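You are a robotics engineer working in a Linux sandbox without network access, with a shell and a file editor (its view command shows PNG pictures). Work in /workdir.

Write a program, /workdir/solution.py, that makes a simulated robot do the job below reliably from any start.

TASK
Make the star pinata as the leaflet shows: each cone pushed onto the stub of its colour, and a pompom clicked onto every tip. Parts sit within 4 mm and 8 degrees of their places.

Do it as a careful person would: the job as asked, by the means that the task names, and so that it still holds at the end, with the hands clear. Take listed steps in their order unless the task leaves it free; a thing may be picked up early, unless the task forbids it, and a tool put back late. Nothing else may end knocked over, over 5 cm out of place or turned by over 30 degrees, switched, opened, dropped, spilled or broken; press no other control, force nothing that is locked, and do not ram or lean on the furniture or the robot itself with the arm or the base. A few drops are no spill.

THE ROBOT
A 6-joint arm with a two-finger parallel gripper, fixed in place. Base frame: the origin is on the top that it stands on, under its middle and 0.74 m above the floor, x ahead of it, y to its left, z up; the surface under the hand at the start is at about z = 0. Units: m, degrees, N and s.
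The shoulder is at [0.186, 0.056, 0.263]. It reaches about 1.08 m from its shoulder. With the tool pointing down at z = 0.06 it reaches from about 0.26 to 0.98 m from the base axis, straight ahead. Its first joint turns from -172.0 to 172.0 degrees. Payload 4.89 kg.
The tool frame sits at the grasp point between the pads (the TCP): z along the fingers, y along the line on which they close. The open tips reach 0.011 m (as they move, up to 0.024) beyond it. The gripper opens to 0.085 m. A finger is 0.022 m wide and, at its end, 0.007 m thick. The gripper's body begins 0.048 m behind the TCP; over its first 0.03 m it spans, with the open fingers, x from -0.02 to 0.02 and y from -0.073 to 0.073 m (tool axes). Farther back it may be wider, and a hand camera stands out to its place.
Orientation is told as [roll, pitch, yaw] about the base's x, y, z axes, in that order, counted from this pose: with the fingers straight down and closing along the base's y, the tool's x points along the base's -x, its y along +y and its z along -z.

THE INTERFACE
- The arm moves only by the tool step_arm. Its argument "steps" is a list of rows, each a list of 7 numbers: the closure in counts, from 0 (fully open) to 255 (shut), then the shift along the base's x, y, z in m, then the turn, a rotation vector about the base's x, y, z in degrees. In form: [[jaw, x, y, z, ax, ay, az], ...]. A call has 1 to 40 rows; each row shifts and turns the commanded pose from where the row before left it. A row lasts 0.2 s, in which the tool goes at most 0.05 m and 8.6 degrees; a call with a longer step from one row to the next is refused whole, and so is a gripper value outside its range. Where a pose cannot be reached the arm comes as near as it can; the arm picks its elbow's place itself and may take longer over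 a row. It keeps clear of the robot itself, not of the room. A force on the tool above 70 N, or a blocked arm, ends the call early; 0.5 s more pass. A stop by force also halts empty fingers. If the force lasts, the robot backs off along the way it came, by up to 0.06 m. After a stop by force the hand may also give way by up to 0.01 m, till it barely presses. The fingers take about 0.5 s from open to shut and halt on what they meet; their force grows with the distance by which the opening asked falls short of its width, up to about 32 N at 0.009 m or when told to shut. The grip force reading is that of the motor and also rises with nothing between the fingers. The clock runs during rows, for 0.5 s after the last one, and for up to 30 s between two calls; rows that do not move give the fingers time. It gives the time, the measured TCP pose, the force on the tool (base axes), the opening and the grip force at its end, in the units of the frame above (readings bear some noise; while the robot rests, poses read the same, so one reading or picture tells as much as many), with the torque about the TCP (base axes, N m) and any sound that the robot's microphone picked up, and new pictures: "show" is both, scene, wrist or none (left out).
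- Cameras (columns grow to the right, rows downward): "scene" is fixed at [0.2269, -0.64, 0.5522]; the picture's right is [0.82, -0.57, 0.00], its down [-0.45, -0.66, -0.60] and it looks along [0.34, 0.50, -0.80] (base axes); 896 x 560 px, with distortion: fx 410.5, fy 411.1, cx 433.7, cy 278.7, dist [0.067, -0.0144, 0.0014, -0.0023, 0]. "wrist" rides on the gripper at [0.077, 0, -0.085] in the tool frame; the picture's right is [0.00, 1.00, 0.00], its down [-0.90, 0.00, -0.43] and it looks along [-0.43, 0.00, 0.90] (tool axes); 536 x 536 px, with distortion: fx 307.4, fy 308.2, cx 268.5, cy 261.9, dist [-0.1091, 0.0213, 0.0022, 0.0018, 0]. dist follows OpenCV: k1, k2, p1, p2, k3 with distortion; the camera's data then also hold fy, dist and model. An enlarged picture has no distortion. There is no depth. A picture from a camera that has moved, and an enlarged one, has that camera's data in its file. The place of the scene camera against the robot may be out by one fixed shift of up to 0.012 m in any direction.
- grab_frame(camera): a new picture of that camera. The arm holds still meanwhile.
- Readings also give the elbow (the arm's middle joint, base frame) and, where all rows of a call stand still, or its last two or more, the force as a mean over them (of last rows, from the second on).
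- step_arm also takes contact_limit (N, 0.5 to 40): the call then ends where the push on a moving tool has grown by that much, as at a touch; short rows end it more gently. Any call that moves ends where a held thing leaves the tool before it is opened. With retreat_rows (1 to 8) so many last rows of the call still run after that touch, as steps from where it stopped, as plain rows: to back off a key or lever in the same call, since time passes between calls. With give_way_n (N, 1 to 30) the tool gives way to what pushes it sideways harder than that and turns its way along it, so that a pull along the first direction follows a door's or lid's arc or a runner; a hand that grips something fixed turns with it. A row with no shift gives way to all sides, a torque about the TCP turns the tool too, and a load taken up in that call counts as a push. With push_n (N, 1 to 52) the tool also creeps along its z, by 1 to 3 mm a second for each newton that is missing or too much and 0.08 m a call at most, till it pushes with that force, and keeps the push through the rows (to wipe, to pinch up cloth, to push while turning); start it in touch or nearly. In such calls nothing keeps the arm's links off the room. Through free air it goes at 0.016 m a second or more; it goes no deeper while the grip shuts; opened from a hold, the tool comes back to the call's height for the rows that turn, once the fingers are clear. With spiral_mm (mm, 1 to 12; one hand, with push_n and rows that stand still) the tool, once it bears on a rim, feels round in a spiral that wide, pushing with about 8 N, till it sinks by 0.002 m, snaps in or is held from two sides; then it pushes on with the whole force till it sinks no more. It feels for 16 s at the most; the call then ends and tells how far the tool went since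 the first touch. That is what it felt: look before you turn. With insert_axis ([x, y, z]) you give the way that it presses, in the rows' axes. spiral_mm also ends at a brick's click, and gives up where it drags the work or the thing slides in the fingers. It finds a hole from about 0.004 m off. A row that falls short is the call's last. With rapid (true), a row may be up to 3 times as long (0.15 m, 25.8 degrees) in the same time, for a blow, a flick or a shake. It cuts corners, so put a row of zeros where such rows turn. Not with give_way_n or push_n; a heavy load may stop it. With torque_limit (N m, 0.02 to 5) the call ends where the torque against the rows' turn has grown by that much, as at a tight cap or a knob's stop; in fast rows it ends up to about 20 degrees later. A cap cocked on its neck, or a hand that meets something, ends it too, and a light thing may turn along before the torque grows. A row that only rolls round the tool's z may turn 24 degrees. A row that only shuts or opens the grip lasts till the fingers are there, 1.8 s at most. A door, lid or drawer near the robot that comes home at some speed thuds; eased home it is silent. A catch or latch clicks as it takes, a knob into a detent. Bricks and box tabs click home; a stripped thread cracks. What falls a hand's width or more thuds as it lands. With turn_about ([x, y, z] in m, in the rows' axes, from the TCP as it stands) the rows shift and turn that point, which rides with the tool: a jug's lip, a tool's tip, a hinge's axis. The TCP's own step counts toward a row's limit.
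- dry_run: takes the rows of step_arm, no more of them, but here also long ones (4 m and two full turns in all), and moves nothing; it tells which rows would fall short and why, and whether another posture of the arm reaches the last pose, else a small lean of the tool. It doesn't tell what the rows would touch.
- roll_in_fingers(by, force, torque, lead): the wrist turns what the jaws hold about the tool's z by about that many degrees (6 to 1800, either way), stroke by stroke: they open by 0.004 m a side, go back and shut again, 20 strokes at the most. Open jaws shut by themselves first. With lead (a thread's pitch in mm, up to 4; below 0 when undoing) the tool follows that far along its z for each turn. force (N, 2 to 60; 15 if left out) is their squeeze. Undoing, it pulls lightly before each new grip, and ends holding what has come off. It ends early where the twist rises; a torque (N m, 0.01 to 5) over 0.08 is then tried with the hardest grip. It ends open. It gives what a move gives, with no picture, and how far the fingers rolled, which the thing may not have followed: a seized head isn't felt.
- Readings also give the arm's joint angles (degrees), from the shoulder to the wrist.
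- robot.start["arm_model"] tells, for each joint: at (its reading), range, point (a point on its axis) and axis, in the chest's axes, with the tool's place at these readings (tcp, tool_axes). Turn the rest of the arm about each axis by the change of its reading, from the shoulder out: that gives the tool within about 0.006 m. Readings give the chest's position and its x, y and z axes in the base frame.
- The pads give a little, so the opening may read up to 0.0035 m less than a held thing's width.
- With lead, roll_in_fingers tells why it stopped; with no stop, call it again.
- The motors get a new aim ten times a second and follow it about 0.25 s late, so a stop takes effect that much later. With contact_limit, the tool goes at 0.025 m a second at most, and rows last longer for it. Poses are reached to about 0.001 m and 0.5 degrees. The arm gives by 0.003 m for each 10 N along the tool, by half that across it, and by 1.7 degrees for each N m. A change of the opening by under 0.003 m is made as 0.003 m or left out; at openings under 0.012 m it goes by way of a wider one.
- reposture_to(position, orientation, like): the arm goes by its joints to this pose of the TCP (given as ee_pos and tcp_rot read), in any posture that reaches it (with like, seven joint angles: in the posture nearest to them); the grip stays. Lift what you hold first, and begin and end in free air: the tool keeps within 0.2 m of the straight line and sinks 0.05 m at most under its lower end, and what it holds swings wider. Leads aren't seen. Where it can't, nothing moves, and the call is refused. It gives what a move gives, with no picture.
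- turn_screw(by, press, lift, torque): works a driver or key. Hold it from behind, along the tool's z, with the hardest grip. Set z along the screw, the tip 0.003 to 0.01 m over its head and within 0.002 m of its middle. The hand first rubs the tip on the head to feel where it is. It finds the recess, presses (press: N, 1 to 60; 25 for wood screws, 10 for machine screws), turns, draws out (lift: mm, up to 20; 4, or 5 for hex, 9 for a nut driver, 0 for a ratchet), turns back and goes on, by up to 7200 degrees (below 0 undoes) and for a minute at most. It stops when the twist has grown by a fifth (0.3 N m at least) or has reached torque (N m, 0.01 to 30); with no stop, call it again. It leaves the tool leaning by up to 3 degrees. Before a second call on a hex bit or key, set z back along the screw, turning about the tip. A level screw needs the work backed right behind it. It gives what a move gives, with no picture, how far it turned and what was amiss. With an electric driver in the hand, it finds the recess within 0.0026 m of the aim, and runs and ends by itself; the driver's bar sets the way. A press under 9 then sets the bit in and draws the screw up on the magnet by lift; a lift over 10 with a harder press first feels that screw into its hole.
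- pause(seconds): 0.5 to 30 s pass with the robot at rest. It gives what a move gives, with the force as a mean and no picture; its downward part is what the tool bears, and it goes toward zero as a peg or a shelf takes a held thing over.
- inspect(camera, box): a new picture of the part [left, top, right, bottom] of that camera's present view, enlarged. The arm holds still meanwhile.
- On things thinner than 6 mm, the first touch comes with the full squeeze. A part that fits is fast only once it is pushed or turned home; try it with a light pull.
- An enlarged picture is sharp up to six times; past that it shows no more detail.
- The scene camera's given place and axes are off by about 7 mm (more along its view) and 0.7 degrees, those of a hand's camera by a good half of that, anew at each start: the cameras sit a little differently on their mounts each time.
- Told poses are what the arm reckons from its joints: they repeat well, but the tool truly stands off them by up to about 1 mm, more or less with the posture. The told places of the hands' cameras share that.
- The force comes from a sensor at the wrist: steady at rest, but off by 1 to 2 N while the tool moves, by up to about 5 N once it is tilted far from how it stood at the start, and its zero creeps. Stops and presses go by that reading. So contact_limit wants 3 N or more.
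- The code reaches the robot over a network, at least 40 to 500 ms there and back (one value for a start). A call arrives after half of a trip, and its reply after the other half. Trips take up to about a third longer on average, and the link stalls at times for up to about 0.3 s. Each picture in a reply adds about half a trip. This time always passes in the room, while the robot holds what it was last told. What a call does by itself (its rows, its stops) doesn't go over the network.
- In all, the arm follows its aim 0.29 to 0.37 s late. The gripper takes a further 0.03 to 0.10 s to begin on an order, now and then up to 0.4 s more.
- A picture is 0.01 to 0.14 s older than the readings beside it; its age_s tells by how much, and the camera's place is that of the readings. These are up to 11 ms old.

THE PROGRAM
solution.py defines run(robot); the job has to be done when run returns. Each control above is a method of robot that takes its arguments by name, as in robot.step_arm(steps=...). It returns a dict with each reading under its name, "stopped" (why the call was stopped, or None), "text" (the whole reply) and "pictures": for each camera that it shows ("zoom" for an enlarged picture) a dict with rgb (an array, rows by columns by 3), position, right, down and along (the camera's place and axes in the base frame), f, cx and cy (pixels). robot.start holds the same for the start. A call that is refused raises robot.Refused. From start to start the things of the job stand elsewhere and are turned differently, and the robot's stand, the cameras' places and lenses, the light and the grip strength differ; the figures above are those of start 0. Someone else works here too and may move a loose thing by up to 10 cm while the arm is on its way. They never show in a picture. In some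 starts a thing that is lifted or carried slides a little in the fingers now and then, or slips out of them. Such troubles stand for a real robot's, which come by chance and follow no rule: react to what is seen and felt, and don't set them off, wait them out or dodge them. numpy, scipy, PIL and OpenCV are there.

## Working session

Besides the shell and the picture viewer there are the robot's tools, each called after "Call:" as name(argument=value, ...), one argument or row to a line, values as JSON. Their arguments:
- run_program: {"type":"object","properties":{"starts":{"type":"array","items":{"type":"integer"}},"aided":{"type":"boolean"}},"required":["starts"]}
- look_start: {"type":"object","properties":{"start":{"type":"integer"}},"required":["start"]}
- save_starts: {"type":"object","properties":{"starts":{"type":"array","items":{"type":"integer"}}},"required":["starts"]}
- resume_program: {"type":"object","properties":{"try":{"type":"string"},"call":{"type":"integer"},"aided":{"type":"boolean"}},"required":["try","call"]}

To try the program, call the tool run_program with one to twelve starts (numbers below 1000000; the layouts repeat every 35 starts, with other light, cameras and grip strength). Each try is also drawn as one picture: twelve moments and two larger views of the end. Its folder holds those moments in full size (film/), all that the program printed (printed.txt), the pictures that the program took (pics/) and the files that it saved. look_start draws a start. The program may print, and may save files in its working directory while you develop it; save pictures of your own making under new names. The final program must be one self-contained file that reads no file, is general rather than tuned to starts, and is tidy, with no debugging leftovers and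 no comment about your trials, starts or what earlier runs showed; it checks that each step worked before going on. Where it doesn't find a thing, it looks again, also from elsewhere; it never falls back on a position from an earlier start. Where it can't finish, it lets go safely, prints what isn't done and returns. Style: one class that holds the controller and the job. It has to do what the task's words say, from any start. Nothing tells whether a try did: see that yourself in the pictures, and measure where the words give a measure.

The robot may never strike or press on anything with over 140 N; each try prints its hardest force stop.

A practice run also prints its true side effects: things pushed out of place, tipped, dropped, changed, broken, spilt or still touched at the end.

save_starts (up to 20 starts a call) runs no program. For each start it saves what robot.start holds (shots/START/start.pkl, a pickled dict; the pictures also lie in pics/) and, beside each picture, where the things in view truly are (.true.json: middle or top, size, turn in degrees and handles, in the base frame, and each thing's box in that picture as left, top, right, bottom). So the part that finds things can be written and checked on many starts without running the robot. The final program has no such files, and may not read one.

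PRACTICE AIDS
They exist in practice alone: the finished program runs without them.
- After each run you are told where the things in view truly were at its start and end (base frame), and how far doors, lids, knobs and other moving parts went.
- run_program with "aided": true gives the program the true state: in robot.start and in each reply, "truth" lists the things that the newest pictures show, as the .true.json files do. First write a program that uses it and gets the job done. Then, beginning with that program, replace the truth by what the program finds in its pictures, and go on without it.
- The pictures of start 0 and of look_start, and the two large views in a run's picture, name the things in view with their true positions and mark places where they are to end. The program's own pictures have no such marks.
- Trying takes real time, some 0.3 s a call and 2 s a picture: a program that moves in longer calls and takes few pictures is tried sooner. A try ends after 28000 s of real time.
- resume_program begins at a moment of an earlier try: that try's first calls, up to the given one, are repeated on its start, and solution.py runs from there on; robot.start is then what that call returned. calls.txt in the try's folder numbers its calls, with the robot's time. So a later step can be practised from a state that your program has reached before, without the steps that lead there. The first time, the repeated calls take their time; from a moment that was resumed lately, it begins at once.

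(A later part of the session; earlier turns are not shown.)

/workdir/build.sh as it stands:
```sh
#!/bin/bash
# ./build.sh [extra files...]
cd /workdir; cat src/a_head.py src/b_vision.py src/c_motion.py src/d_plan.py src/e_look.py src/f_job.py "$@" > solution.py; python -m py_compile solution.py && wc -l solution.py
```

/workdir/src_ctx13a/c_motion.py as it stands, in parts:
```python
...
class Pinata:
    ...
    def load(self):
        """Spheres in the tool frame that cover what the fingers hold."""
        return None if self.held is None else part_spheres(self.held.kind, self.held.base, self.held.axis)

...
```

```bash
cd /workdir; ls runs/067_start141 runs/067_start141/pics | head -30; ls runs/067_start141/pics | wc -l; cat tmp/sh3.py; cat src/z_debug.py
```

```text
runs/067_start141:
calls.txt
film
film.png
pics
printed.txt
solution.py

runs/067_start141/pics:
000_scene.json
000_scene.png
000_wrist.json
000_wrist.png
005_wrist.json
005_wrist.png
009_wrist.json
009_wrist.png
013_wrist.json
013_wrist.png
017_wrist.json
017_wrist.png
021_wrist.json
021_wrist.png
025_wrist.json
025_wrist.png
029_wrist.json
029_wrist.png
033_wrist.json
033_wrist.png
037_wrist.json
218
import sys,glob,json; exec(open('/workdir/tmp/dev.py').read())
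cols,size=int(sys.argv[1]),int(sys.argv[2]); ims=[]
for a in sys.argv[3:]:
    if '_' in a: run=a.replace('_','_start'); continue
    f=glob.glob(f'/workdir/runs/{run}/pics/{int(a):03d}_*.png')[0]; ims.append(cv2.imread(f)); j=json.load(open(f[:-3]+'json'))
    cv2.putText(ims[-1],run[9:]+':'+a,(5,25),0,.8,(0,255,255),2); print(a,j['position'],j['along'])
sheet(ims,cols,size,'/workdir/tmp/a.png')


# ---- development layer
import pickle, time, traceback
np.set_printoptions(suppress=True,precision=4,linewidth=170)
LOG=open('log.txt','w'); ME=[None]; COUNT=[0]
def log(*a):
    print('[%.0f]'%ME[0].reading['time'],*a,file=LOG,flush=True)
def mm(v): return (np.asarray(v)*1000).round(1).tolist()
def draw(v,pieces):
    im=v.rgb[:,:,::-1].copy(); im[v.blind]=im[v.blind]//2+30
    for s in pieces: cv2.drawContours(im,cv2.findContours(silhouette(v,s),cv2.RETR_LIST,cv2.CHAIN_APPROX_NONE)[0],-1,(255,255,0),1)
    return im
def snap(tag,v,pieces): cv2.imwrite('v%03d_%s.jpg'%(v.n,tag),draw(v,pieces),[1,80])
_picture=Pinata.picture
def picture(s,*a,**k):
    v=_picture(s,*a,**k); COUNT[0]+=1; v.n=COUNT[0]
    d={k:x for k,x in vars(v).items() if k not in('masks','hue','tone','hand')}; d['blind']=np.packbits(v.blind); d['rgb']=cv2.imencode('.jpg',v.rgb,[1,97,cv2.IMWRITE_JPEG_SAMPLING_FACTOR,cv2.IMWRITE_JPEG_SAMPLING_FACTOR_444])[1]; d['truth']=s.robot.truth
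    d['state']=dict(ball=s.ball and vars(s.ball),leaflet=s.leaflet and vars(s.leaflet),fitted=set(s.fitted),held=s.held and vars(s.held),mount=s.mount,loose=[vars(p) for p in s.loose],width=s.reading['gripper_width'])
    pickle.dump(d,open('v%03d.pkl'%v.n,'wb')); return v
Pinata.picture=picture
_send=Pinata.send
def send(s,rows,**o):
    ok=_send(s,rows,**o)
    if not ok: log('CUT',s.joints,s.reading['stopped'],[l for l in s.reading['text'].split('\n') if not l.startswith(('ee_','tcp_','wrist_t','joint','elbow','chest','time'))][:6])
    TR.append((s.tcp,np.array(s.reading['wrist_force'])))
    if s.reading.get('heard'): log('heard',s.reading['heard'])
    return ok
Pinata.send=send
_setback=Setback.__init__
def setback(e,*a): _setback(e,*a); log('SETBACK',*a,[f.name+':%d'%f.lineno for f in traceback.extract_stack()[-5:-1]])
Setback.__init__=setback
_init=Pinata.__init__
class Proxy:
    def __init__(p,r): p.r=r; p.n=0; p.truth=None; p.start=r.start; p.Refused=r.Refused
    def __getattr__(p,k):
        def f(**a):
            r=getattr(p.r,k)(**a); p.n+=1; p.truth=r.get('truth'); return r
        return f
def init(s,robot):
    import os
    res=robot.start['time']>0 and pickle.load(open('/workdir/tmp/resume.pkl','rb'))
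    if res: robot.start['pictures']={'wrist':res['lens']}; robot.start={**res['reading'],**robot.start}
    _init(s,Proxy(robot)); ME[0]=s
    if res: s.robot.n=res.pop('n'); COUNT[0]=res.pop('count'); res.pop('reading'); res.pop('aim',0); res.pop('pressed',0); vars(s).update(res)
_advance=Pinata.advance
def advance(s):
    d={k:v for k,v in vars(s).items() if k!='robot'}; d['n']=s.robot.n; d['count']=COUNT[0]; d['reading']={k:v for k,v in s.reading.items() if k!='pictures'}
    pickle.dump(d,open('s%04d.pkl'%s.robot.n,'wb')); log('---- call',s.robot.n,'fitted',len(s.fitted),'clicked',len(s.clicked)); return _advance(s)
Pinata.advance=advance
Pinata.__init__=init
def wrap(name,before=None,after=None):
    f=getattr(Pinata,name)
    def g(s,*a,**k):
        if before: log(name,before(s,*a,**k))
        r=f(s,*a,**k)
        if after: log(name,'->',after(s,r,*a,**k))
        return r
    setattr(Pinata,name,g)
_fit_piece=fit_piece
def fit_piece(views,solid,pivot,others,spread,reaches):
    r,share=_fit_piece(views,solid,pivot,others,spread,reaches); l=solid.axes.T@(pivot-solid.origin)
    log('  fit_piece',solid.colour,[v.n for v in views],'shift',mm(r.origin+r.axes@l-pivot),'tilt %.1f share %.2f'%(angle_between(r.axes[:,2],solid.axes[:,2]),share))
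    for v in views: snap('piece',v,[r])
    return r,share
_centre=centre_pompom
def centre_pompom(v,solid,reach):
    r,c=_centre(v,solid,reach); log('  rings',v.n,mm((r.origin-solid.origin)@frame_along(r.axes[:,2],v.tool[1][:,1])[:,:2]),'%.2f'%c); snap('piece',v,[r]); return r,c
_examine=examine
def examine(view,part,others):
    global QUIET
    QUIET=True; r=_examine(view,part,others); QUIET=False
    log('  examine',view.n,mm(r.spot),r.posture,round(r.bearing)); snap('part',view,[part_piece(r)])
    return r
_refit=refit; QUIET=False
def refit(views,part,others,reaches):
    r,share=_refit(views,part,others,reaches)
    if reaches is CLOSE_UP and not QUIET: log('  refit',views[0].n,mm(r.spot-part.spot),'share %.2f'%share,r.posture,round(r.bearing)); snap('part',views[0],[part_piece(r)])
    return r,share
_find_leaflet=find_leaflet
def find_leaflet(views,ball,others):
    r=_find_leaflet(views,ball,others)
    if r:
        A=turn('z',r.bearing); e=np.linspace(r.foot+A@(.21,.1485,0),r.foot+A@(-.21,.1485,0),99)
        log('  leaflet',[v.n for v in views],mm(r.foot[:2]),'%.1f share %.2f d %.3f'%(r.bearing,r.share,np.linalg.norm((e-SHOULDER)[:,:2],axis=1).min()))
        for v in views: snap('leaf',v,leaflet_pieces(r))
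    return r
wrap('find_room',after=lambda s,r:('leaflet',s.leaflet.foot[:2].round(3),round(s.leaflet.bearing),len(s.loose),s.missing()))
wrap('swing_leaflet',before=lambda s,l,t:(mm(l.foot[:2]),round(l.bearing,1),s.swung,t),after=lambda s,r,l,t:mm(s.tcp))
wrap('calibrate',after=lambda s,r:(mm(s.mount[:3]),s.mount[3:].round(2)))
wrap('look_at_ball',after=lambda s,r:(r.n,mm(s.ball.centre[:2]),round(float(s.ball.bearing)%360,1),snap('ball',r,ball_pieces(s.ball,s.fitted)) or len(s.loose)))
wrap('pick',before=lambda s,p,h,*a:(p.kind,p.colour,p.posture,mm(p.spot),h.lean,a),after=lambda s,r,p,h,*a:(s.reading['gripper_width'],s.reading['grip_force']))
wrap('fit',before=lambda s:(s.held.kind,s.held.stub)); wrap('set_down',after=lambda s,r,*a:mm(s.loose[-1].spot)); wrap('survey',before=lambda s,e,*a:(s.missing()[:3],a),after=lambda s,r,*a:(len(r),s.missing()[:3]))
wrap('click',before=lambda s,stub:(stub,s.overshoot)); wrap('press_top',after=lambda s,r,*a:s.sounds)
wrap('shift_ball',before=lambda s,g,w:(s.top_is_bare(),mm(s.ball.centre[:2]),round(s.ball.bearing%360),'to',mm(g.centre[:2]),round(g.bearing%360),mm(w.gaps.max())))
_make_room=Pinata.make_room
def make_room(s):
    t=time.process_time()
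    try: return _make_room(s)
    finally:
        if time.process_time()-t>3: log('  make_room cpu %.0f'%(time.process_time()-t))
Pinata.make_room=make_room
_proud=Pinata.stands_proud
def stands_proud(s,v,stub):
    r=_proud(s,v,stub); r and log('PROUD',stub); return r
Pinata.stands_proud=stands_proud
_rest=Pinata.rest; TR=[]
def rest(s):
    F=_rest(s); f=__import__('sys')._getframe(1)
    if f.f_code.co_name=='pick' and 'zero' in f.f_locals: log('  landing %.1f'%np.linalg.norm(F-f.f_locals['zero']),f.f_locals['part'].kind,f.f_locals['held'].lean)
    TR[:]=[(s.tcp,F)]; return F
Pinata.rest=rest
_slide=Pinata.slide
def slide(s,seat,line,goal,zero,limit,pat):
    TR.clear(); p0=s.tcp; d=st=None
    try: d,st=_slide(s,seat,line,goal,zero,limit,pat); return d,st
    finally:
        A=level_frame(seat.axis); log('  slide%s %s/%.1f'%('' if goal>0 else '-off',d and round(d*1e3,1),seat.depth*1e3),st,'end(h,v)',mm((s.tcp-p0)@A[:,:2]),' '.join('%.0f(%.1f,%.1f):%.1f(%.1f,%.1f)'%(*(1e3*(p-p0)@A*(1,1,-1))[[2,0,1]],*((F-zero)@A)[[2,0,1]]) for p,F in TR if np.linalg.norm(F-zero)>1.0))
Pinata.slide=slide
_check=Pinata.check_star
def check_star(s,v):
    f=set(s.fitted); _check(s,v)
    if f!=s.fitted: log('STRUCK OFF',f-s.fitted)
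Pinata.check_star=check_star
_run=run
def run(robot):
    t=time.process_time(); open('t0.txt','w').write(str(time.time()))
    try: _run(robot)
    finally:
        s=ME[0]; L=open('log.txt').read(); print('fitted',len(s.fitted),'clicked',len(s.clicked),'setbacks',L.count('SETBACK'),'pics',COUNT[0],'cpu %.0f'%(time.process_time()-t))
```

View /workdir/runs/067_start141/film.png

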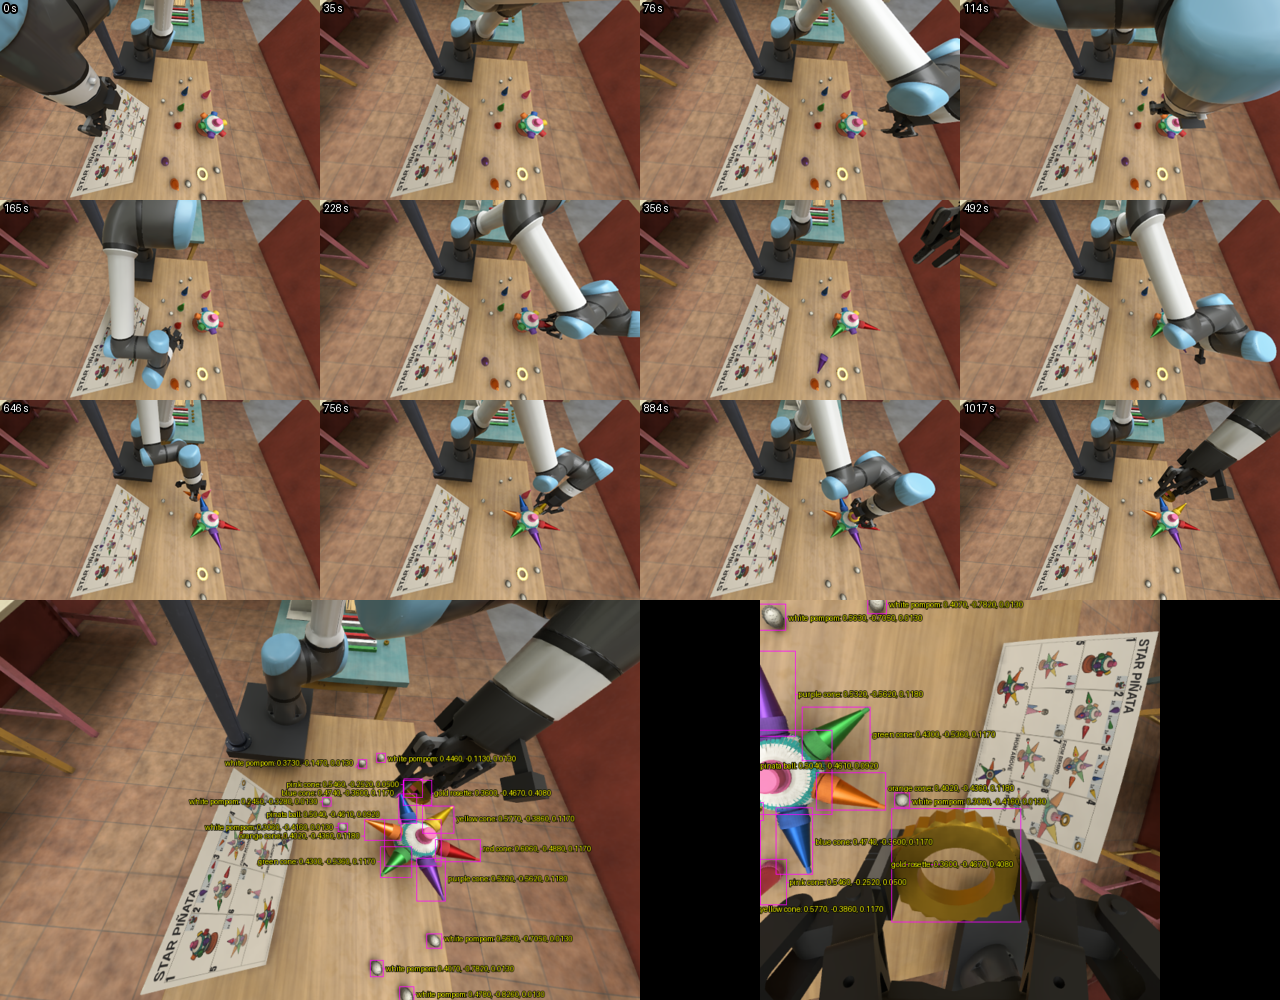

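```bash
cd /workdir && ./build.sh src/z_debug.py; df -h /workdir | tail -1; tail -45 runs/067_start141/calls.txt | tr '\n' ';'
```

```text
2187 solution.py
/dev/vda        252G   12G   70G  15% /
565 937.5 s pause;566 939.1 s step_arm;567 940.8 s step_arm;568 942.6 s step_arm;569 944.3 s step_arm;570 946.0 s step_arm;571 947.7 s step_arm;572 949.4 s step_arm;573 951.1 s step_arm;574 952.8 s step_arm;575 954.5 s step_arm;576 956.2 s step_arm;577 957.9 s step_arm;578 959.8 s step_arm;579 961.4 s step_arm;580 963.1 s step_arm;581 964.8 s step_arm;582 966.5 s step_arm;583 968.1 s step_arm;584 969.8 s step_arm;585 971.5 s step_arm;586 973.2 s step_arm;587 974.9 s step_arm;588 976.6 s step_arm;589 978.3 s step_arm;590 980.0 s step_arm;591 981.7 s step_arm;592 983.4 s step_arm;593 984.6 s step_arm;594 987.5 s step_arm;595 988.9 s pause;596 989.2 s grab_frame;597 990.9 s pause;598 991.3 s inspect;599 993.0 s pause;600 993.4 s inspect;601 1001.7 s step_arm;602 1003.1 s pause;603 1003.3 s inspect;604 1006.0 s step_arm;605 1007.3 s pause;606 1007.6 s inspect;607 1009.2 s pause;608 1009.5 s inspect;609 1016.9 s step_arm;
```

Call:
run_program(
  starts=[141,150,146,165],
)

```text
start 141: the program ran to its end; ended at 1621 s after 1014 calls; force stops 0; side effects: none; picture: runs/068_start141/film.png
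truly, at the start (base frame, m): pinata ball middle [0.523, -0.483, 0.092], turned -45.0 degrees; red cone middle [0.353, -0.493, 0.05], turned -86.0 degrees; yellow cone middle [0.475, -0.956, 0.05], turned -41.0 degrees; blue cone middle [0.399, -0.244, 0.05], turned -155.0 degrees; orange cone middle [0.337, -0.79, 0.05], turned -107.0 degrees; green cone middle [0.371, -0.37, 0.05], turned 115.0 degrees; purple cone middle [0.282, -0.699, 0.05], turned 20.0 degrees; pink cone middle [0.546, -0.252, 0.05], turned 125.0 degrees; gold rosette middle [0.486, -0.732, 0.005], turned 118.0 degrees; white pompom middle [0.478, -0.826, 0.013], turned 72.0 degrees; white pompom middle [0.563, -0.705, 0.013], turned 123.0 degrees; white pompom middle [0.407, -0.782, 0.013], turned -70.0 degrees; white pompom middle [0.446, -0.113, 0.013], turned -86.0 degrees; white pompom middle [0.306, -0.416, 0.013], turned 51.0 degrees; white pompom middle [0.245, -0.328, 0.013], turned -117.0 degrees; white pompom middle [0.373, -0.147, 0.013], turned -51.0 degrees
truly, at the end (base frame, m): pinata ball middle [0.506, -0.476, 0.092], turned -16.0 degrees; red cone middle [0.607, -0.506, 0.117], turned -117.0 degrees; yellow cone middle [0.582, -0.403, 0.117], turned 45.0 degrees; blue cone middle [0.48, -0.374, 0.117], turned -155.0 degrees; orange cone middle [0.405, -0.447, 0.117], turned -110.0 degrees; green cone middle [0.43, -0.549, 0.117], turned -58.0 degrees; purple cone middle [0.532, -0.578, 0.117], turned 175.0 degrees; pink cone middle [0.506, -0.476, 0.213], turned 126.0 degrees; gold rosette middle [0.506, -0.475, 0.159], turned 127.0 degrees; white pompom middle [0.62, -0.367, 0.123], turned 135.0 degrees; white pompom middle [0.545, -0.628, 0.124], turned 26.0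 degrees; white pompom middle [0.356, -0.432, 0.123], turned 71.0 degrees; white pompom middle [0.393, -0.585, 0.123], turned 106.0 degrees; white pompom middle [0.466, -0.324, 0.123], turned 52.0 degrees; white pompom middle [0.656, -0.522, 0.124], turned 82.0 degrees; white pompom middle [0.506, -0.476, 0.264], turned -112.0 degrees
fitted 15 clicked 7 setbacks 0 pics 167 cpu 72

start 150: the program ran to its end; ended at 1710 s after 1137 calls; force stops 0; side effects: none; picture: runs/068_start150/film.png
truly, at the start (base frame, m): pinata ball middle [0.767, -0.249, 0.092], turned -164.0 degrees; red cone middle [1.055, -0.17, 0.05], turned 78.0 degrees; yellow cone middle [0.477, -0.183, 0.05], turned 144.0 degrees; blue cone middle [0.585, -0.262, 0.05], turned 4.0 degrees; orange cone middle [0.284, -0.493, 0.05], turned -40.0 degrees; green cone middle [0.604, -0.176, 0.05], turned -143.0 degrees; purple cone middle [0.257, -0.228, 0.05], turned 73.0 degrees; pink cone middle [1.053, -0.318, 0.05], turned -34.0 degrees; gold rosette middle [0.309, -0.396, 0.005], turned -51.0 degrees; white pompom middle [0.566, -0.413, 0.013], turned 55.0 degrees; white pompom middle [0.093, -0.428, 0.013], turned -176.0 degrees; white pompom middle [0.509, -0.448, 0.013], turned 49.0 degrees; white pompom middle [0.669, -0.403, 0.013], turned 139.0 degrees; white pompom middle [0.629, -0.512, 0.013], turned -28.0 degrees; white pompom middle [0.958, -0.375, 0.013], turned 137.0 degrees; white pompom middle [0.75, -0.371, 0.013], turned -21.0 degrees
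truly, at the end (base frame, m): pinata ball middle [0.605, -0.313, 0.092], turned -175.0 degrees; red cone middle [0.5, -0.321, 0.117], turned -96.0 degrees; yellow cone middle [0.561, -0.409, 0.117], turned -20.0 degrees; blue cone middle [0.665, -0.399, 0.117], turned -140.0 degrees; orange cone middle [0.71, -0.302, 0.117], turned 106.0 degrees; green cone middle [0.65, -0.218, 0.117], turned 145.0 degrees; purple cone middle [0.544, -0.227, 0.117], turned 129.0 degrees; pink cone middle [0.605, -0.313, 0.213], turned 6.0 degrees; gold rosette middle [0.605, -0.313, 0.159], turned -21.0 degrees; white pompom middle [0.694, -0.442, 0.124], turned 32.0 degrees; white pompom middle [0.672, -0.171, 0.123], turned 143.0 degrees; white pompom middle [0.515, -0.184, 0.123], turned 176.0 degrees; white pompom middle [0.54, -0.456, 0.123], turned -26.0 degrees; white pompom middle [0.605, -0.313, 0.264], turned -19.0 degrees; white pompom middle [0.448, -0.325, 0.124], turned -85.0 degrees; white pompom middle [0.761, -0.296, 0.124], turned -88.0 degrees
fitted 15 clicked 7 setbacks 1 pics 192 cpu 109

start 146: the program ran to its end; ended at 1739 s after 1185 calls; force stops 0; side effects: none; picture: runs/068_start146/film.png
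truly, at the start (base frame, m): pinata ball middle [0.452, -0.23, 0.092], turned 69.0 degrees; red cone middle [0.866, -0.503, 0.05], turned 76.0 degrees; yellow cone middle [0.512, -0.372, 0.05], turned -45.0 degrees; blue cone middle [0.648, -0.278, 0.05], turned 85.0 degrees; orange cone middle [0.23, -0.287, 0.05], turned -118.0 degrees; green cone middle [0.821, -0.36, 0.05], turned 127.0 degrees; purple cone middle [0.334, -0.414, 0.05], turned 98.0 degrees; pink cone middle [1.021, -0.33, 0.05], turned 81.0 degrees; gold rosette middle [0.232, -0.387, 0.005], turned 139.0 degrees; white pompom middle [0.105, -0.501, 0.013], turned 33.0 degrees; white pompom middle [0.313, -0.152, 0.013], turned 8.0 degrees; white pompom middle [0.577, -0.465, 0.013], turned -154.0 degrees; white pompom middle [0.682, -0.456, 0.013], turned 108.0 degrees; white pompom middle [0.846, -0.439, 0.013], turned -49.0 degrees; white pompom middle [0.934, -0.257, 0.013], turned -99.0 degrees; white pompom middle [0.633, -0.389, 0.013], turned -174.0 degrees
truly, at the end (base frame, m): pinata ball middle [0.404, -0.299, 0.092], turned 53.0 degrees; red cone middle [0.466, -0.214, 0.117], turned 138.0 degrees; yellow cone middle [0.361, -0.202, 0.117], turned -98.0 degrees; blue cone middle [0.299, -0.287, 0.117], turned 96.0 degrees; orange cone middle [0.341, -0.383, 0.117], turned 55.0 degrees; green cone middle [0.446, -0.395, 0.117], turned -162.0 degrees; purple cone middle [0.509, -0.312, 0.117], turned 72.0 degrees; pink cone middle [0.404, -0.298, 0.213], turned 65.0 degrees; gold rosette middle [0.405, -0.299, 0.159], turned 172.0 degrees; white pompom middle [0.467, -0.442, 0.124], turned -143.0 degrees; white pompom middle [0.496, -0.172, 0.124], turned 73.0 degrees;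 white pompom middle [0.31, -0.424, 0.123], turned -35.0 degrees; white pompom middle [0.559, -0.319, 0.123], turned -100.0 degrees; white pompom middle [0.404, -0.298, 0.264], turned -65.0 degrees; white pompom middle [0.34, -0.155, 0.124], turned 18.0 degrees; white pompom middle [0.248, -0.281, 0.123], turned 76.0 degrees
Not done: these cones do not sit fully home: green
fitted 15 clicked 7 setbacks 1 pics 197 cpu 111

start 165: the program ran to its end; ended at 1492 s after 1019 calls; force stops 0; side effects: none; picture: runs/068_start165/film.png
truly, at the start (base frame, m): pinata ball middle [0.557, -0.142, 0.092], turned -55.0 degrees; red cone middle [0.276, -0.063, 0.05], turned 112.0 degrees; yellow cone middle [0.767, -0.262, 0.05], turned 71.0 degrees; blue cone middle [0.393, -0.015, 0.05], turned -35.0 degrees; orange cone middle [1.036, -0.431, 0.05], turned -124.0 degrees; green cone middle [0.305, 0.198, 0.05], turned 179.0 degrees; purple cone middle [0.692, -0.354, 0.05], turned 52.0 degrees; pink cone middle [0.341, -0.19, 0.05], turned -162.0 degrees; gold rosette middle [0.963, -0.239, 0.005], turned -168.0 degrees; white pompom middle [0.837, -0.517, 0.013], turned 141.0 degrees; white pompom middle [0.878, -0.281, 0.013], turned 61.0 degrees; white pompom middle [0.887, -0.366, 0.013], turned 65.0 degrees; white pompom middle [0.475, 0.076, 0.013], turned -46.0 degrees; white pompom middle [0.429, -0.085, 0.013], turned -114.0 degrees; white pompom middle [0.641, -0.038, 0.013], turned 94.0 degrees; white pompom middle [0.42, 0.173, 0.013], turned -59.0 degrees
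truly, at the end (base frame, m): pinata ball middle [0.601, -0.134, 0.092], turned -33.0 degrees; red cone middle [0.69, -0.191, 0.117], turned -139.0 degrees; yellow cone middle [0.695, -0.088, 0.117], turned -109.0 degrees; blue cone middle [0.608, -0.029, 0.117], turned 172.0 degrees; orange cone middle [0.512, -0.076, 0.117], turned 53.0 degrees; green cone middle [0.507, -0.182, 0.117], turned 129.0 degrees; purple cone middle [0.596, -0.24, 0.117], turned 177.0 degrees; pink cone middle [0.6, -0.134, 0.213], turned -119.0 degrees; gold rosette middle [0.6, -0.134, 0.159], turned -178.0 degrees; white pompom middle [0.742, -0.066, 0.124], turned -69.0 degrees; white pompom middle [0.612, 0.022, 0.124], turned 153.0 degrees; white pompom middle [0.469, -0.048, 0.123], turned 26.0 degrees; white pompom middle [0.461, -0.205, 0.123], turned -58.0 degrees; white pompom middle [0.733, -0.218, 0.124], turned -129.0 degrees; white pompom middle [0.6, -0.134, 0.264], turned 86.0 degrees; white pompom middle [0.594, -0.291, 0.124], turned -138.0 degrees
fitted 15 clicked 7 setbacks 0 pics 169 cpu 82
```

```bash
cd /workdir && ls runs/067_start141/pics | grep png | tail -32 | tr '\n' ' '; echo; sed -n '470,566p' runs/067_start141/calls.txt | awk '{printf "%s:%s:%s ", $1,$2,substr($4,1,4)}'
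```

```text
426_zoom.png 429_zoom.png 432_zoom.png 435_zoom.png 467_wrist.png 469_zoom.png 472_wrist.png 477_zoom.png 485_zoom.png 488_zoom.png 491_zoom.png 493_zoom.png 520_wrist.png 522_zoom.png 525_wrist.png 529_zoom.png 537_zoom.png 540_zoom.png 543_zoom.png 545_zoom.png 605_wrist.png 607_zoom.png 609_zoom.png 612_zoom.png 615_zoom.png 618_zoom.png 653_wrist.png 655_zoom.png 657_zoom.png 660_zoom.png 663_zoom.png 665_zoom.png 
470:788.0:insp 471:792.2:step 472:793.5:paus 473:793.8:grab 474:796.4:step 475:797.7:paus 476:798.0:insp 477:799.4:step 478:800.7:paus 479:802.4:step 480:803.7:paus 481:805.0:step 482:806.2:step 483:807.6:paus 484:808.1:insp 485:811.6:step 486:812.9:paus 487:813.2:insp 488:815.8:step 489:817.2:paus 490:817.6:insp 491:819.1:paus 492:819.4:insp 493:822.3:step 494:823.5:step 495:824.8:paus 496:826.5:step 497:828.3:step 498:830.0:step 499:831.7:step 500:833.4:step 501:835.0:step 502:836.8:step 503:838.5:step 504:840.1:step 505:841.9:step 506:843.6:step 507:845.2:step 508:846.9:step 509:848.6:step 510:850.3:step 511:852.0:step 512:853.8:step 513:855.4:step 514:857.1:step 515:858.8:step 516:860.5:step 517:862.2:step 518:863.9:step 519:865.6:step 520:867.2:step 521:868.9:step 522:870.6:step 523:872.3:step 524:873.9:step 525:875.7:step 526:877.4:step 527:879.1:step 528:880.8:step 529:882.5:step 530:884.2:step 531:885.9:step 532:887.5:step 533:889.2:step 534:890.9:step 535:892.8:step 536:894.5:step 537:896.3:step 538:898.0:step 539:899.6:step 540:901.3:step 541:902.9:step 542:904.6:step 543:906.3:step 544:908.0:step 545:909.7:step 546:911.4:step 547:912.7:step 548:915.6:step 549:916.9:paus 550:917.1:grab 551:918.8:paus 552:919.1:insp 553:920.8:paus 554:921.0:insp 555:924.2:step 556:925.5:paus 557:925.8:insp 558:928.7:step 559:930.0:paus 560:930.4:insp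 561:932.1:paus 562:932.4:insp 563:934.9:step 564:936.2:step 565:937.5:paus 566:939.1:step 
```

```bash
cd /workdir && python tmp/sh3.py 4 330 067_141 529 537 540 543 545 607 609 612 618 657 660 665
```

```text
529 [0.5639, -0.7169, 0.1664] [-0.4213, -0.0703, -0.9042]
537 [0.5626, -0.717, 0.1267] [-0.4213, -0.0702, -0.9042]
540 [0.5495, -0.5103, 0.3098] [-0.3961, -0.1451, -0.9067]
543 [0.4904, -0.3837, 0.3093] [-0.4008, -0.1516, -0.9036]
545 [0.4904, -0.3837, 0.3093] [-0.4008, -0.1517, -0.9036]
607 [0.5046, -0.4604, 0.6172] [-0.2256, -0.3937, -0.8911]
609 [0.5046, -0.4604, 0.6172] [-0.2256, -0.3936, -0.8912]
612 [0.4763, -0.4032, 0.3088] [-0.3668, -0.2147, -0.9052]
618 [0.5943, -0.477, 0.3085] [-0.3705, -0.2064, -0.9057]
657 [0.5054, -0.461, 0.6176] [-0.0799, -0.4422, -0.8934]
660 [0.4125, -0.5241, 0.3485] [0.0704, 0.4106, -0.9091]
665 [0.5707, -0.5238, 0.3088] [0.0707, 0.4105, -0.9091]
```

View /workdir/tmp/a.png

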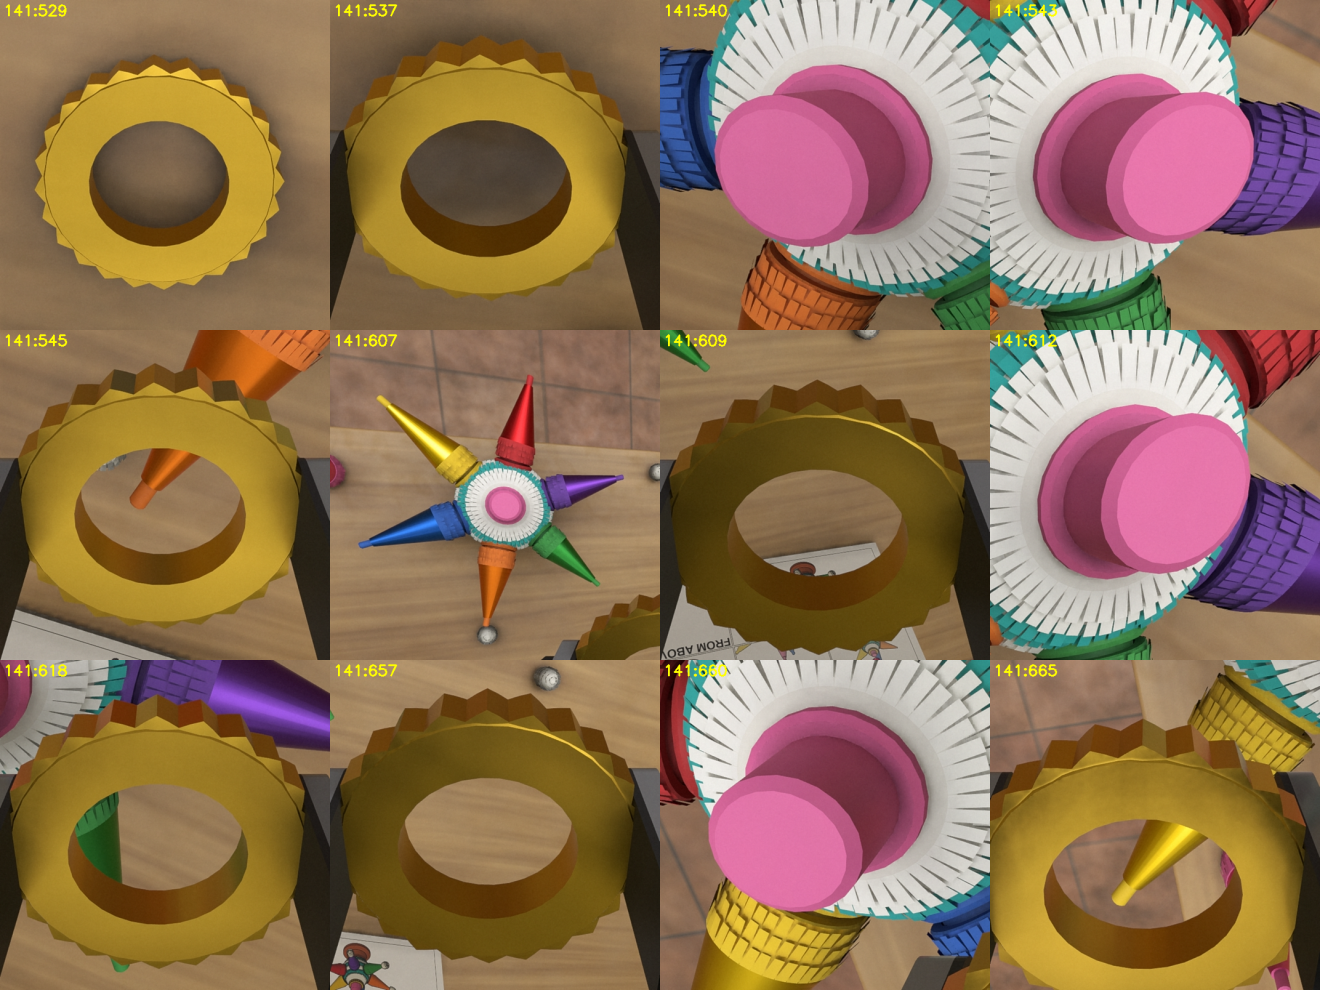

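View /workdir/runs/067_start146/film.png

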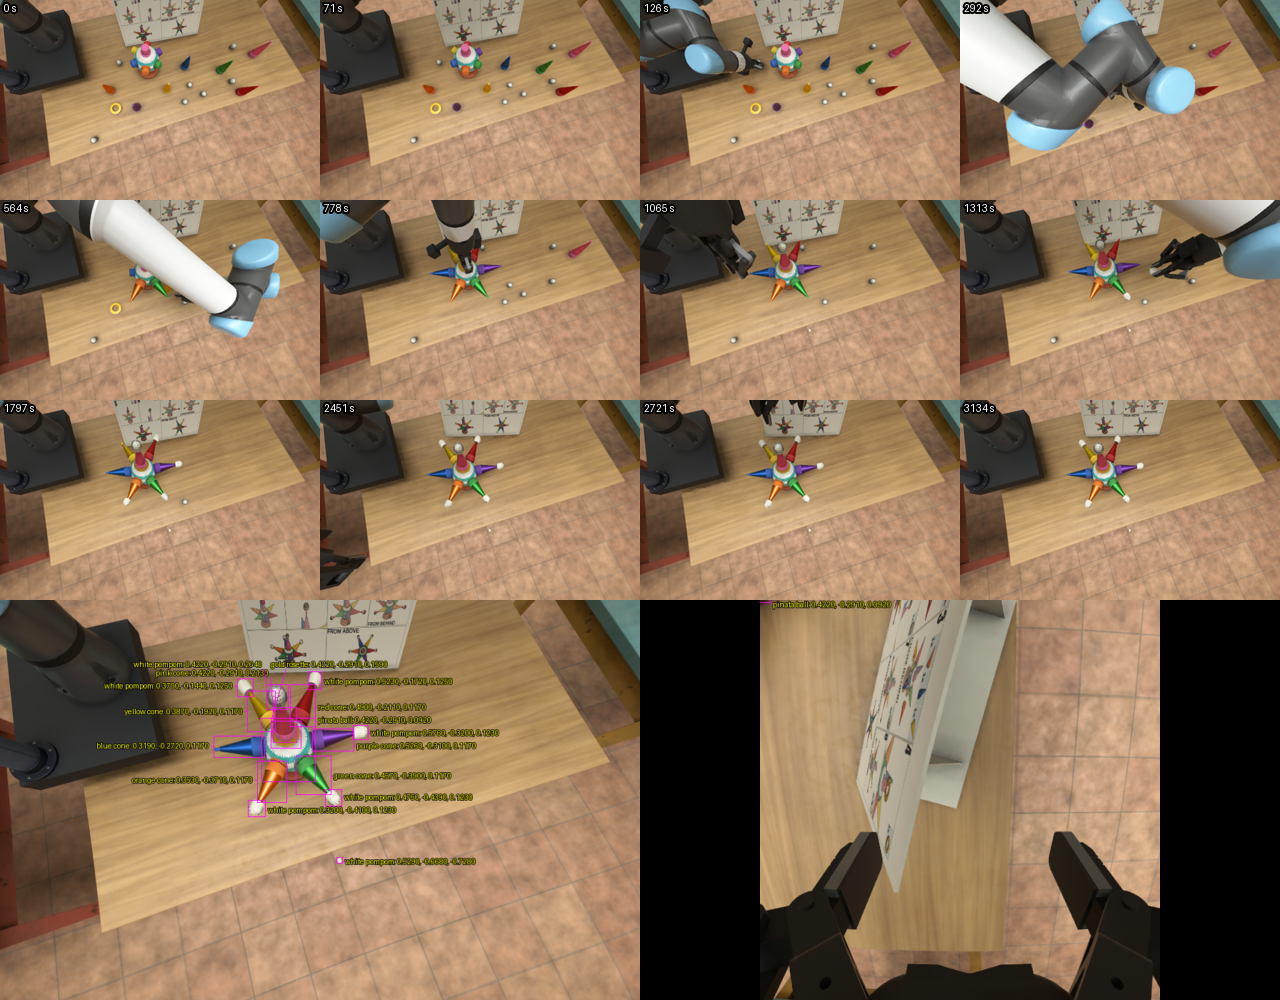

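```bash
cd /workdir && cat > tmp/pl.py <<'EOF'
import sys,glob,json,os,numpy as np
run=sys.argv[1].replace('_','_start'); a,b=int(sys.argv[2]),int(sys.argv[3])
calls=[l.split() for l in open(f'/workdir/runs/{run}/calls.txt') if l[0].isdigit()]
cs=[c for c in calls if c[3] in('grab_frame','inspect')]
fs=sorted([f for f in glob.glob(f'/workdir/runs/{run}/pics/*.json') if not os.path.basename(f).startswith('000')],key=lambda f:int(os.path.basename(f).split('_')[0]))
print(len(cs),len(fs))
last=0
for c,f in zip(cs,fs):
    j=json.load(open(f)); n=int(os.path.basename(f).split('_')[0])
    if a<=int(c[0])<=b: print(c[0],c[1],'+%d'%(int(c[0])-last),os.path.basename(f)[:-5],np.round(j['position'],2).tolist(),'f%d'%j['f'],end=' | ')
    last=int(c[0])
EOF
python tmp/pl.py 067_146 500 1250
```

```text
486 486
522 790.0 +34 572_wrist [0.43, -0.29, 0.62] f307 | 524 791.7 +2 574_zoom [0.43, -0.29, 0.62] f674 | 527 797.7 +3 577_wrist [0.96, -0.33, 0.39] f307 | 530 808.1 +3 580_zoom [0.95, -0.35, 0.17] f524 | 542 820.7 +12 593_zoom [0.99, -0.34, 0.16] f541 | 545 827.4 +3 596_zoom [0.37, -0.38, 0.34] f1187 | 548 831.5 +3 599_zoom [0.34, -0.21, 0.36] f1512 | 550 833.0 +2 601_zoom [0.34, -0.21, 0.36] f541 | 579 877.1 +29 631_wrist [0.43, -0.29, 0.62] f307 | 581 878.7 +2 633_zoom [0.43, -0.29, 0.62] f674 | 584 883.6 +3 636_wrist [0.63, -0.39, 0.37] f307 | 586 885.2 +2 638_zoom [0.63, -0.39, 0.37] f1786 | 589 893.8 +3 641_zoom [0.67, -0.35, 0.19] f1605 | 597 903.2 +8 649_zoom [0.64, -0.38, 0.16] f1691 | 600 908.6 +3 652_zoom [0.52, -0.3, 0.42] f1309 | 603 913.0 +3 656_zoom [0.38, -0.21, 0.42] f1090 | 605 914.5 +2 658_zoom [0.38, -0.21, 0.42] f1691 | 626 946.0 +21 679_wrist [0.43, -0.29, 0.62] f307 | 628 947.7 +2 681_zoom [0.43, -0.29, 0.62] f674 | 668 992.1 +40 722_wrist [0.43, -0.29, 0.62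] f307 | 670 993.8 +2 724_zoom [0.43, -0.29, 0.62] f674 | 673 998.8 +3 727_wrist [0.68, -0.46, 0.37] f307 | 675 1000.5 +2 729_zoom [0.68, -0.46, 0.37] f1786 | 678 1004.9 +3 732_zoom [0.72, -0.43, 0.19] f1605 | 690 1017.6 +12 745_zoom [0.69, -0.45, 0.16] f1691 | 693 1023.3 +3 748_zoom [0.6, -0.56, 0.18] f1277 | 696 1027.0 +3 751_zoom [0.44, -0.62, 0.16] f1039 | 698 1028.6 +2 753_zoom [0.44, -0.62, 0.16] f1691 | 704 1037.2 +6 759_wrist [0.43, -0.29, 0.62] f307 | 706 1038.9 +2 761_zoom [0.43, -0.29, 0.62] f674 | 709 1043.8 +3 764_wrist [0.48, -0.59, 0.42] f307 | 712 1047.6 +3 767_wrist [0.48, -0.39, 0.42] f307 | 715 1052.2 +3 770_wrist [0.69, -0.59, 0.42] f307 | 718 1056.1 +3 773_wrist [0.69, -0.39, 0.42] f307 | 721 1061.3 +3 776_wrist [0.27, -0.59, 0.42] f307 | 724 1065.1 +3 780_wrist [0.27, -0.39, 0.42] f307 | 727 1069.8 +3 783_wrist [0.48, -0.17, 0.42] f307 | 730 1073.5 +3 786_wrist [0.69, -0.18, 0.42] f307 | 733 1078.3 +3 789_wrist [0.9, -0.39, 0.42] f307 | 736 1085.5 +3 792_wrist [0.06, -0.6, 0.42] f307 | 739 1089.7 +3 795_wrist [0.06, -0.39, 0.42] f307 | 742 1097.0 +3 798_wrist [0.9, -0.18, 0.42] f307 | 745 1102.5 +3 801_wrist [0.48, 0.03, 0.42] f307 | 748 1107.0 +3 804_wrist [0.69, 0.04, 0.42] f307 | 751 1112.6 +3 807_wrist [0.93, -0.26, 0.37] f307 | 753 1114.2 +2 809_zoom [0.93, -0.26, 0.37] f1786 | 756 1125.2 +3 813_zoom [0.89, -0.29, 0.19] f1605 | 764 1134.1 +8 821_zoom [0.92, -0.26, 0.16] f1691 | 767 1143.7 +3 824_zoom [0.63, -0.55, 0.16] f1172 | 770 1147.4 +3 827_zoom [0.47, -0.6, 0.21] f1263 | 772 1148.9 +2 829_zoom [0.47, -0.6, 0.21] f1690 | 796 1183.7 +24 854_wrist [0.43, -0.29, 0.62] f307 | 798 1185.5 +2 856_zoom [0.43, -0.29, 0.62] f674 | 808 1200.5 +10 866_wrist [0.43, -0.29, 0.62] f307 | 810 1202.2 +2 868_zoom [0.43, -0.29, 0.62] f675 | 813 1206.7 +3 871_wrist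 [0.53, -0.56, 0.42] f307 | 816 1210.9 +3 874_wrist [0.53, -0.35, 0.42] f307 | 819 1215.3 +3 877_wrist [0.32, -0.56, 0.42] f307 | 822 1219.2 +3 880_wrist [0.32, -0.35, 0.42] f307 | 825 1224.4 +3 883_wrist [0.74, -0.56, 0.42] f307 | 828 1228.2 +3 886_wrist [0.74, -0.35, 0.42] f307 | 831 1232.5 +3 889_wrist [0.53, -0.14, 0.42] f307 | 834 1238.7 +3 892_wrist [0.11, -0.56, 0.42] f307 | 837 1244.1 +3 895_wrist [0.32, -0.14, 0.42] f307 | 840 1248.6 +3 899_wrist [0.11, -0.35, 0.42] f307 | 843 1255.0 +3 902_wrist [0.74, -0.14, 0.42] f307 | 846 1259.2 +3 905_wrist [0.95, -0.35, 0.42] f307 | 849 1265.3 +3 908_wrist [0.53, 0.07, 0.42] f307 | 852 1270.7 +3 911_wrist [0.95, -0.14, 0.42] f307 | 855 1275.3 +3 914_wrist [0.74, 0.07, 0.42] f307 | 858 1280.3 +3 917_wrist [0.57, -0.14, 0.37] f307 | 860 1281.8 +2 919_zoom [0.57, -0.14, 0.37] f1786 | 863 1290.8 +3 922_zoom [0.6, -0.18, 0.19] f1605 | 875 1303.7 +12 934_zoom [0.57, -0.15, 0.16] f1690 | 878 1310.5 +3 937_zoom [0.76, -0.25, 0.15] f1108 | 881 1314.5 +3 941_zoom [0.72, -0.4, 0.21] f1297 | 883 1316.0 +2 943_zoom [0.72, -0.4, 0.21] f1690 | 906 1349.2 +23 966_wrist [0.43, -0.28, 0.62] f307 | 908 1350.9 +2 968_zoom [0.43, -0.28, 0.62] f674 | 914 1363.2 +6 974_wrist [0.43, -0.28, 0.62] f307 | 916 1364.8 +2 976_zoom [0.43, -0.28, 0.62] f674 | 919 1369.0 +3 979_wrist [0.41, -0.52, 0.42] f307 | 922 1373.0 +3 982_wrist [0.62, -0.52, 0.42] f307 | 925 1377.3 +3 985_wrist [0.41, -0.31, 0.42] f307 | 928 1381.2 +3 988_wrist [0.62, -0.31, 0.42] f307 | 931 1386.8 +3 992_wrist [0.2, -0.52, 0.42] f307 | 934 1391.5 +3 995_wrist [0.2, -0.31, 0.42] f307 | 937 1398.3 +3 998_wrist [0.83, -0.52, 0.42] f307 | 940 1402.1 +3 1001_wrist [0.83, -0.31, 0.42] f307 | 943 1407.6 +3 1004_wrist [0.41, -0.1, 0.42] f307 | 946 1411.6 +3 1007_wrist [0.62, -0.1, 0.42] f307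 | 949 1418.6 +3 1010_wrist [-0.01, -0.52, 0.42] f307 | 952 1427.3 +3 1013_wrist [0.83, -0.1, 0.42] f307 | 955 1432.7 +3 1016_wrist [0.41, 0.11, 0.42] f307 | 958 1436.5 +3 1019_wrist [0.62, 0.11, 0.42] f307 | 961 1445.0 +3 1022_wrist [0.1, -0.5, 0.37] f307 | 963 1446.5 +2 1024_zoom [0.1, -0.5, 0.37] f1786 | 966 1450.9 +3 1027_zoom [0.18, -0.51, 0.18] f1605 | 978 1463.6 +12 1040_zoom [0.14, -0.51, 0.16] f1690 | 981 1472.1 +3 1043_zoom [0.57, -0.02, 0.23] f1239 | 984 1476.2 +3 1046_zoom [0.7, -0.11, 0.14] f1044 | 986 1477.7 +2 1048_zoom [0.7, -0.11, 0.14] f1690 | 1008 1510.9 +22 1070_wrist [0.42, -0.28, 0.62] f307 | 1010 1512.6 +2 1072_zoom [0.42, -0.28, 0.62] f674 | 1016 1525.3 +6 1078_wrist [0.42, -0.28, 0.62] f307 | 1018 1527.1 +2 1080_zoom [0.42, -0.28, 0.62] f675 | 1021 1531.7 +3 1083_wrist [0.56, -0.5, 0.42] f307 | 1024 1535.5 +3 1087_wrist [0.35, -0.5, 0.42] f307 | 1027 1539.7 +3 1090_wrist [0.56, -0.29, 0.42] f307 | 1030 1543.8 +3 1093_wrist [0.35, -0.29, 0.42] f307 | 1033 1548.8 +3 1096_wrist [0.77, -0.5, 0.42] f307 | 1036 1555.2 +3 1099_wrist [0.14, -0.5, 0.42] f307 | 1039 1562.1 +3 1102_wrist [0.77, -0.29, 0.42] f307 | 1042 1570.6 +3 1105_wrist [0.14, -0.29, 0.42] f307 | 1045 1577.3 +3 1108_wrist [0.56, -0.08, 0.42] f307 | 1048 1581.1 +3 1111_wrist [0.35, -0.08, 0.42] f307 | 1051 1586.6 +3 1114_wrist [0.77, -0.08, 0.42] f307 | 1054 1591.6 +3 1117_wrist [0.98, -0.29, 0.42] f307 | 1057 1599.9 +3 1120_wrist [-0.01, -0.56, 0.41] f307 | 1060 1609.3 +3 1123_wrist [0.56, 0.13, 0.42] f307 | 1063 1614.8 +3 1126_wrist [0.98, -0.08, 0.42] f307 | 1066 1619.2 +3 1130_wrist [0.77, 0.13, 0.42] f307 | 1069 1625.7 +3 1133_wrist [0.85, -0.44, 0.37] f307 | 1071 1627.3 +2 1135_zoom [0.85, -0.44, 0.37] f1786 | 1074 1631.5 +3 1138_zoom [0.85, -0.39, 0.19] f1605 | 1082 1640.4 +8 1146_zoom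 [0.85, -0.43, 0.16] f1691 | 1085 1646.7 +3 1149_zoom [0.26, -0.56, 0.21] f1309 | 1088 1650.5 +3 1152_zoom [0.13, -0.46, 0.16] f1092 | 1090 1652.1 +2 1154_zoom [0.13, -0.46, 0.16] f1691 | 1114 1686.9 +24 1178_wrist [0.41, -0.29, 0.62] f307 | 1116 1688.7 +2 1180_zoom [0.41, -0.29, 0.62] f674 | 1125 1706.1 +9 1190_wrist [0.41, -0.29, 0.62] f307 | 1127 1707.9 +2 1192_zoom [0.41, -0.29, 0.62] f682 | 1130 1712.4 +3 1195_wrist [0.55, -0.48, 0.42] f307 | 1133 1716.2 +3 1198_wrist [0.34, -0.48, 0.42] f307 | 1136 1721.4 +3 1201_wrist [0.55, -0.69, 0.42] f307 | 1139 1726.4 +3 1204_wrist [0.55, -0.27, 0.42] f307 | 1142 1731.7 +3 1207_wrist [0.34, -0.69, 0.42] f307 | 1145 1736.9 +3 1210_wrist [0.34, -0.27, 0.42] f307 | 1148 1742.2 +3 1213_wrist [0.76, -0.48, 0.42] f307 | 1151 1746.0 +3 1216_wrist [0.76, -0.27, 0.42] f307 | 1154 1752.0 +3 1219_wrist [0.13, -0.48, 0.42] f307 | 1157 1755.7 +3 1222_wrist [0.13, -0.69, 0.42] f307 | 1160 1762.6 +3 1225_wrist [0.55, -0.06, 0.42] f307 | 1163 1766.3 +3 1228_wrist [0.34, -0.06, 0.42] f307 | 1166 1771.1 +3 1231_wrist [0.76, -0.06, 0.42] f307 | 1169 1775.5 +3 1234_wrist [0.97, -0.27, 0.42] f307 | 1172 1784.1 +3 1237_wrist [-0.02, -0.54, 0.41] f307 | 1175 1793.2 +3 1240_wrist [0.55, 0.15, 0.42] f307 | 1178 1798.4 +3 1244_wrist [0.97, -0.06, 0.42] f307 | 1181 1803.9 +3 1247_wrist [0.58, -0.46, 0.37] f307 | 1183 1805.4 +2 1249_zoom [0.58, -0.46, 0.37] f1786 | 1186 1811.0 +3 1252_zoom [0.64, -0.42, 0.17] f1605 | 1198 1823.8 +12 1264_zoom [0.61, -0.45, 0.16] f1691 | 1201 1831.1 +3 1267_zoom [0.38, 0.02, 0.26] f1543 | 1204 1835.0 +3 1270_zoom [0.23, 0.04, 0.25] f1719 | 1206 1836.6 +2 1272_zoom [0.23, 0.04, 0.25] f1691 | 1226 1868.6 +20 1292_wrist [0.42, -0.28, 0.62] f307 | 1228 1870.4 +2 1294_zoom [0.42, -0.28, 0.62] f674 | 1238 1886.2 +10 1304_wrist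 [0.42, -0.28, 0.62] f307 | 1240 1887.9 +2 1306_zoom [0.42, -0.28, 0.62] f673 | 1243 1892.1 +3 1310_wrist [0.38, -0.48, 0.42] f307 | 1246 1896.1 +3 1313_wrist [0.59, -0.48, 0.42] f307 | 1249 1900.2 +3 1316_wrist [0.38, -0.69, 0.42] f307 | 
```

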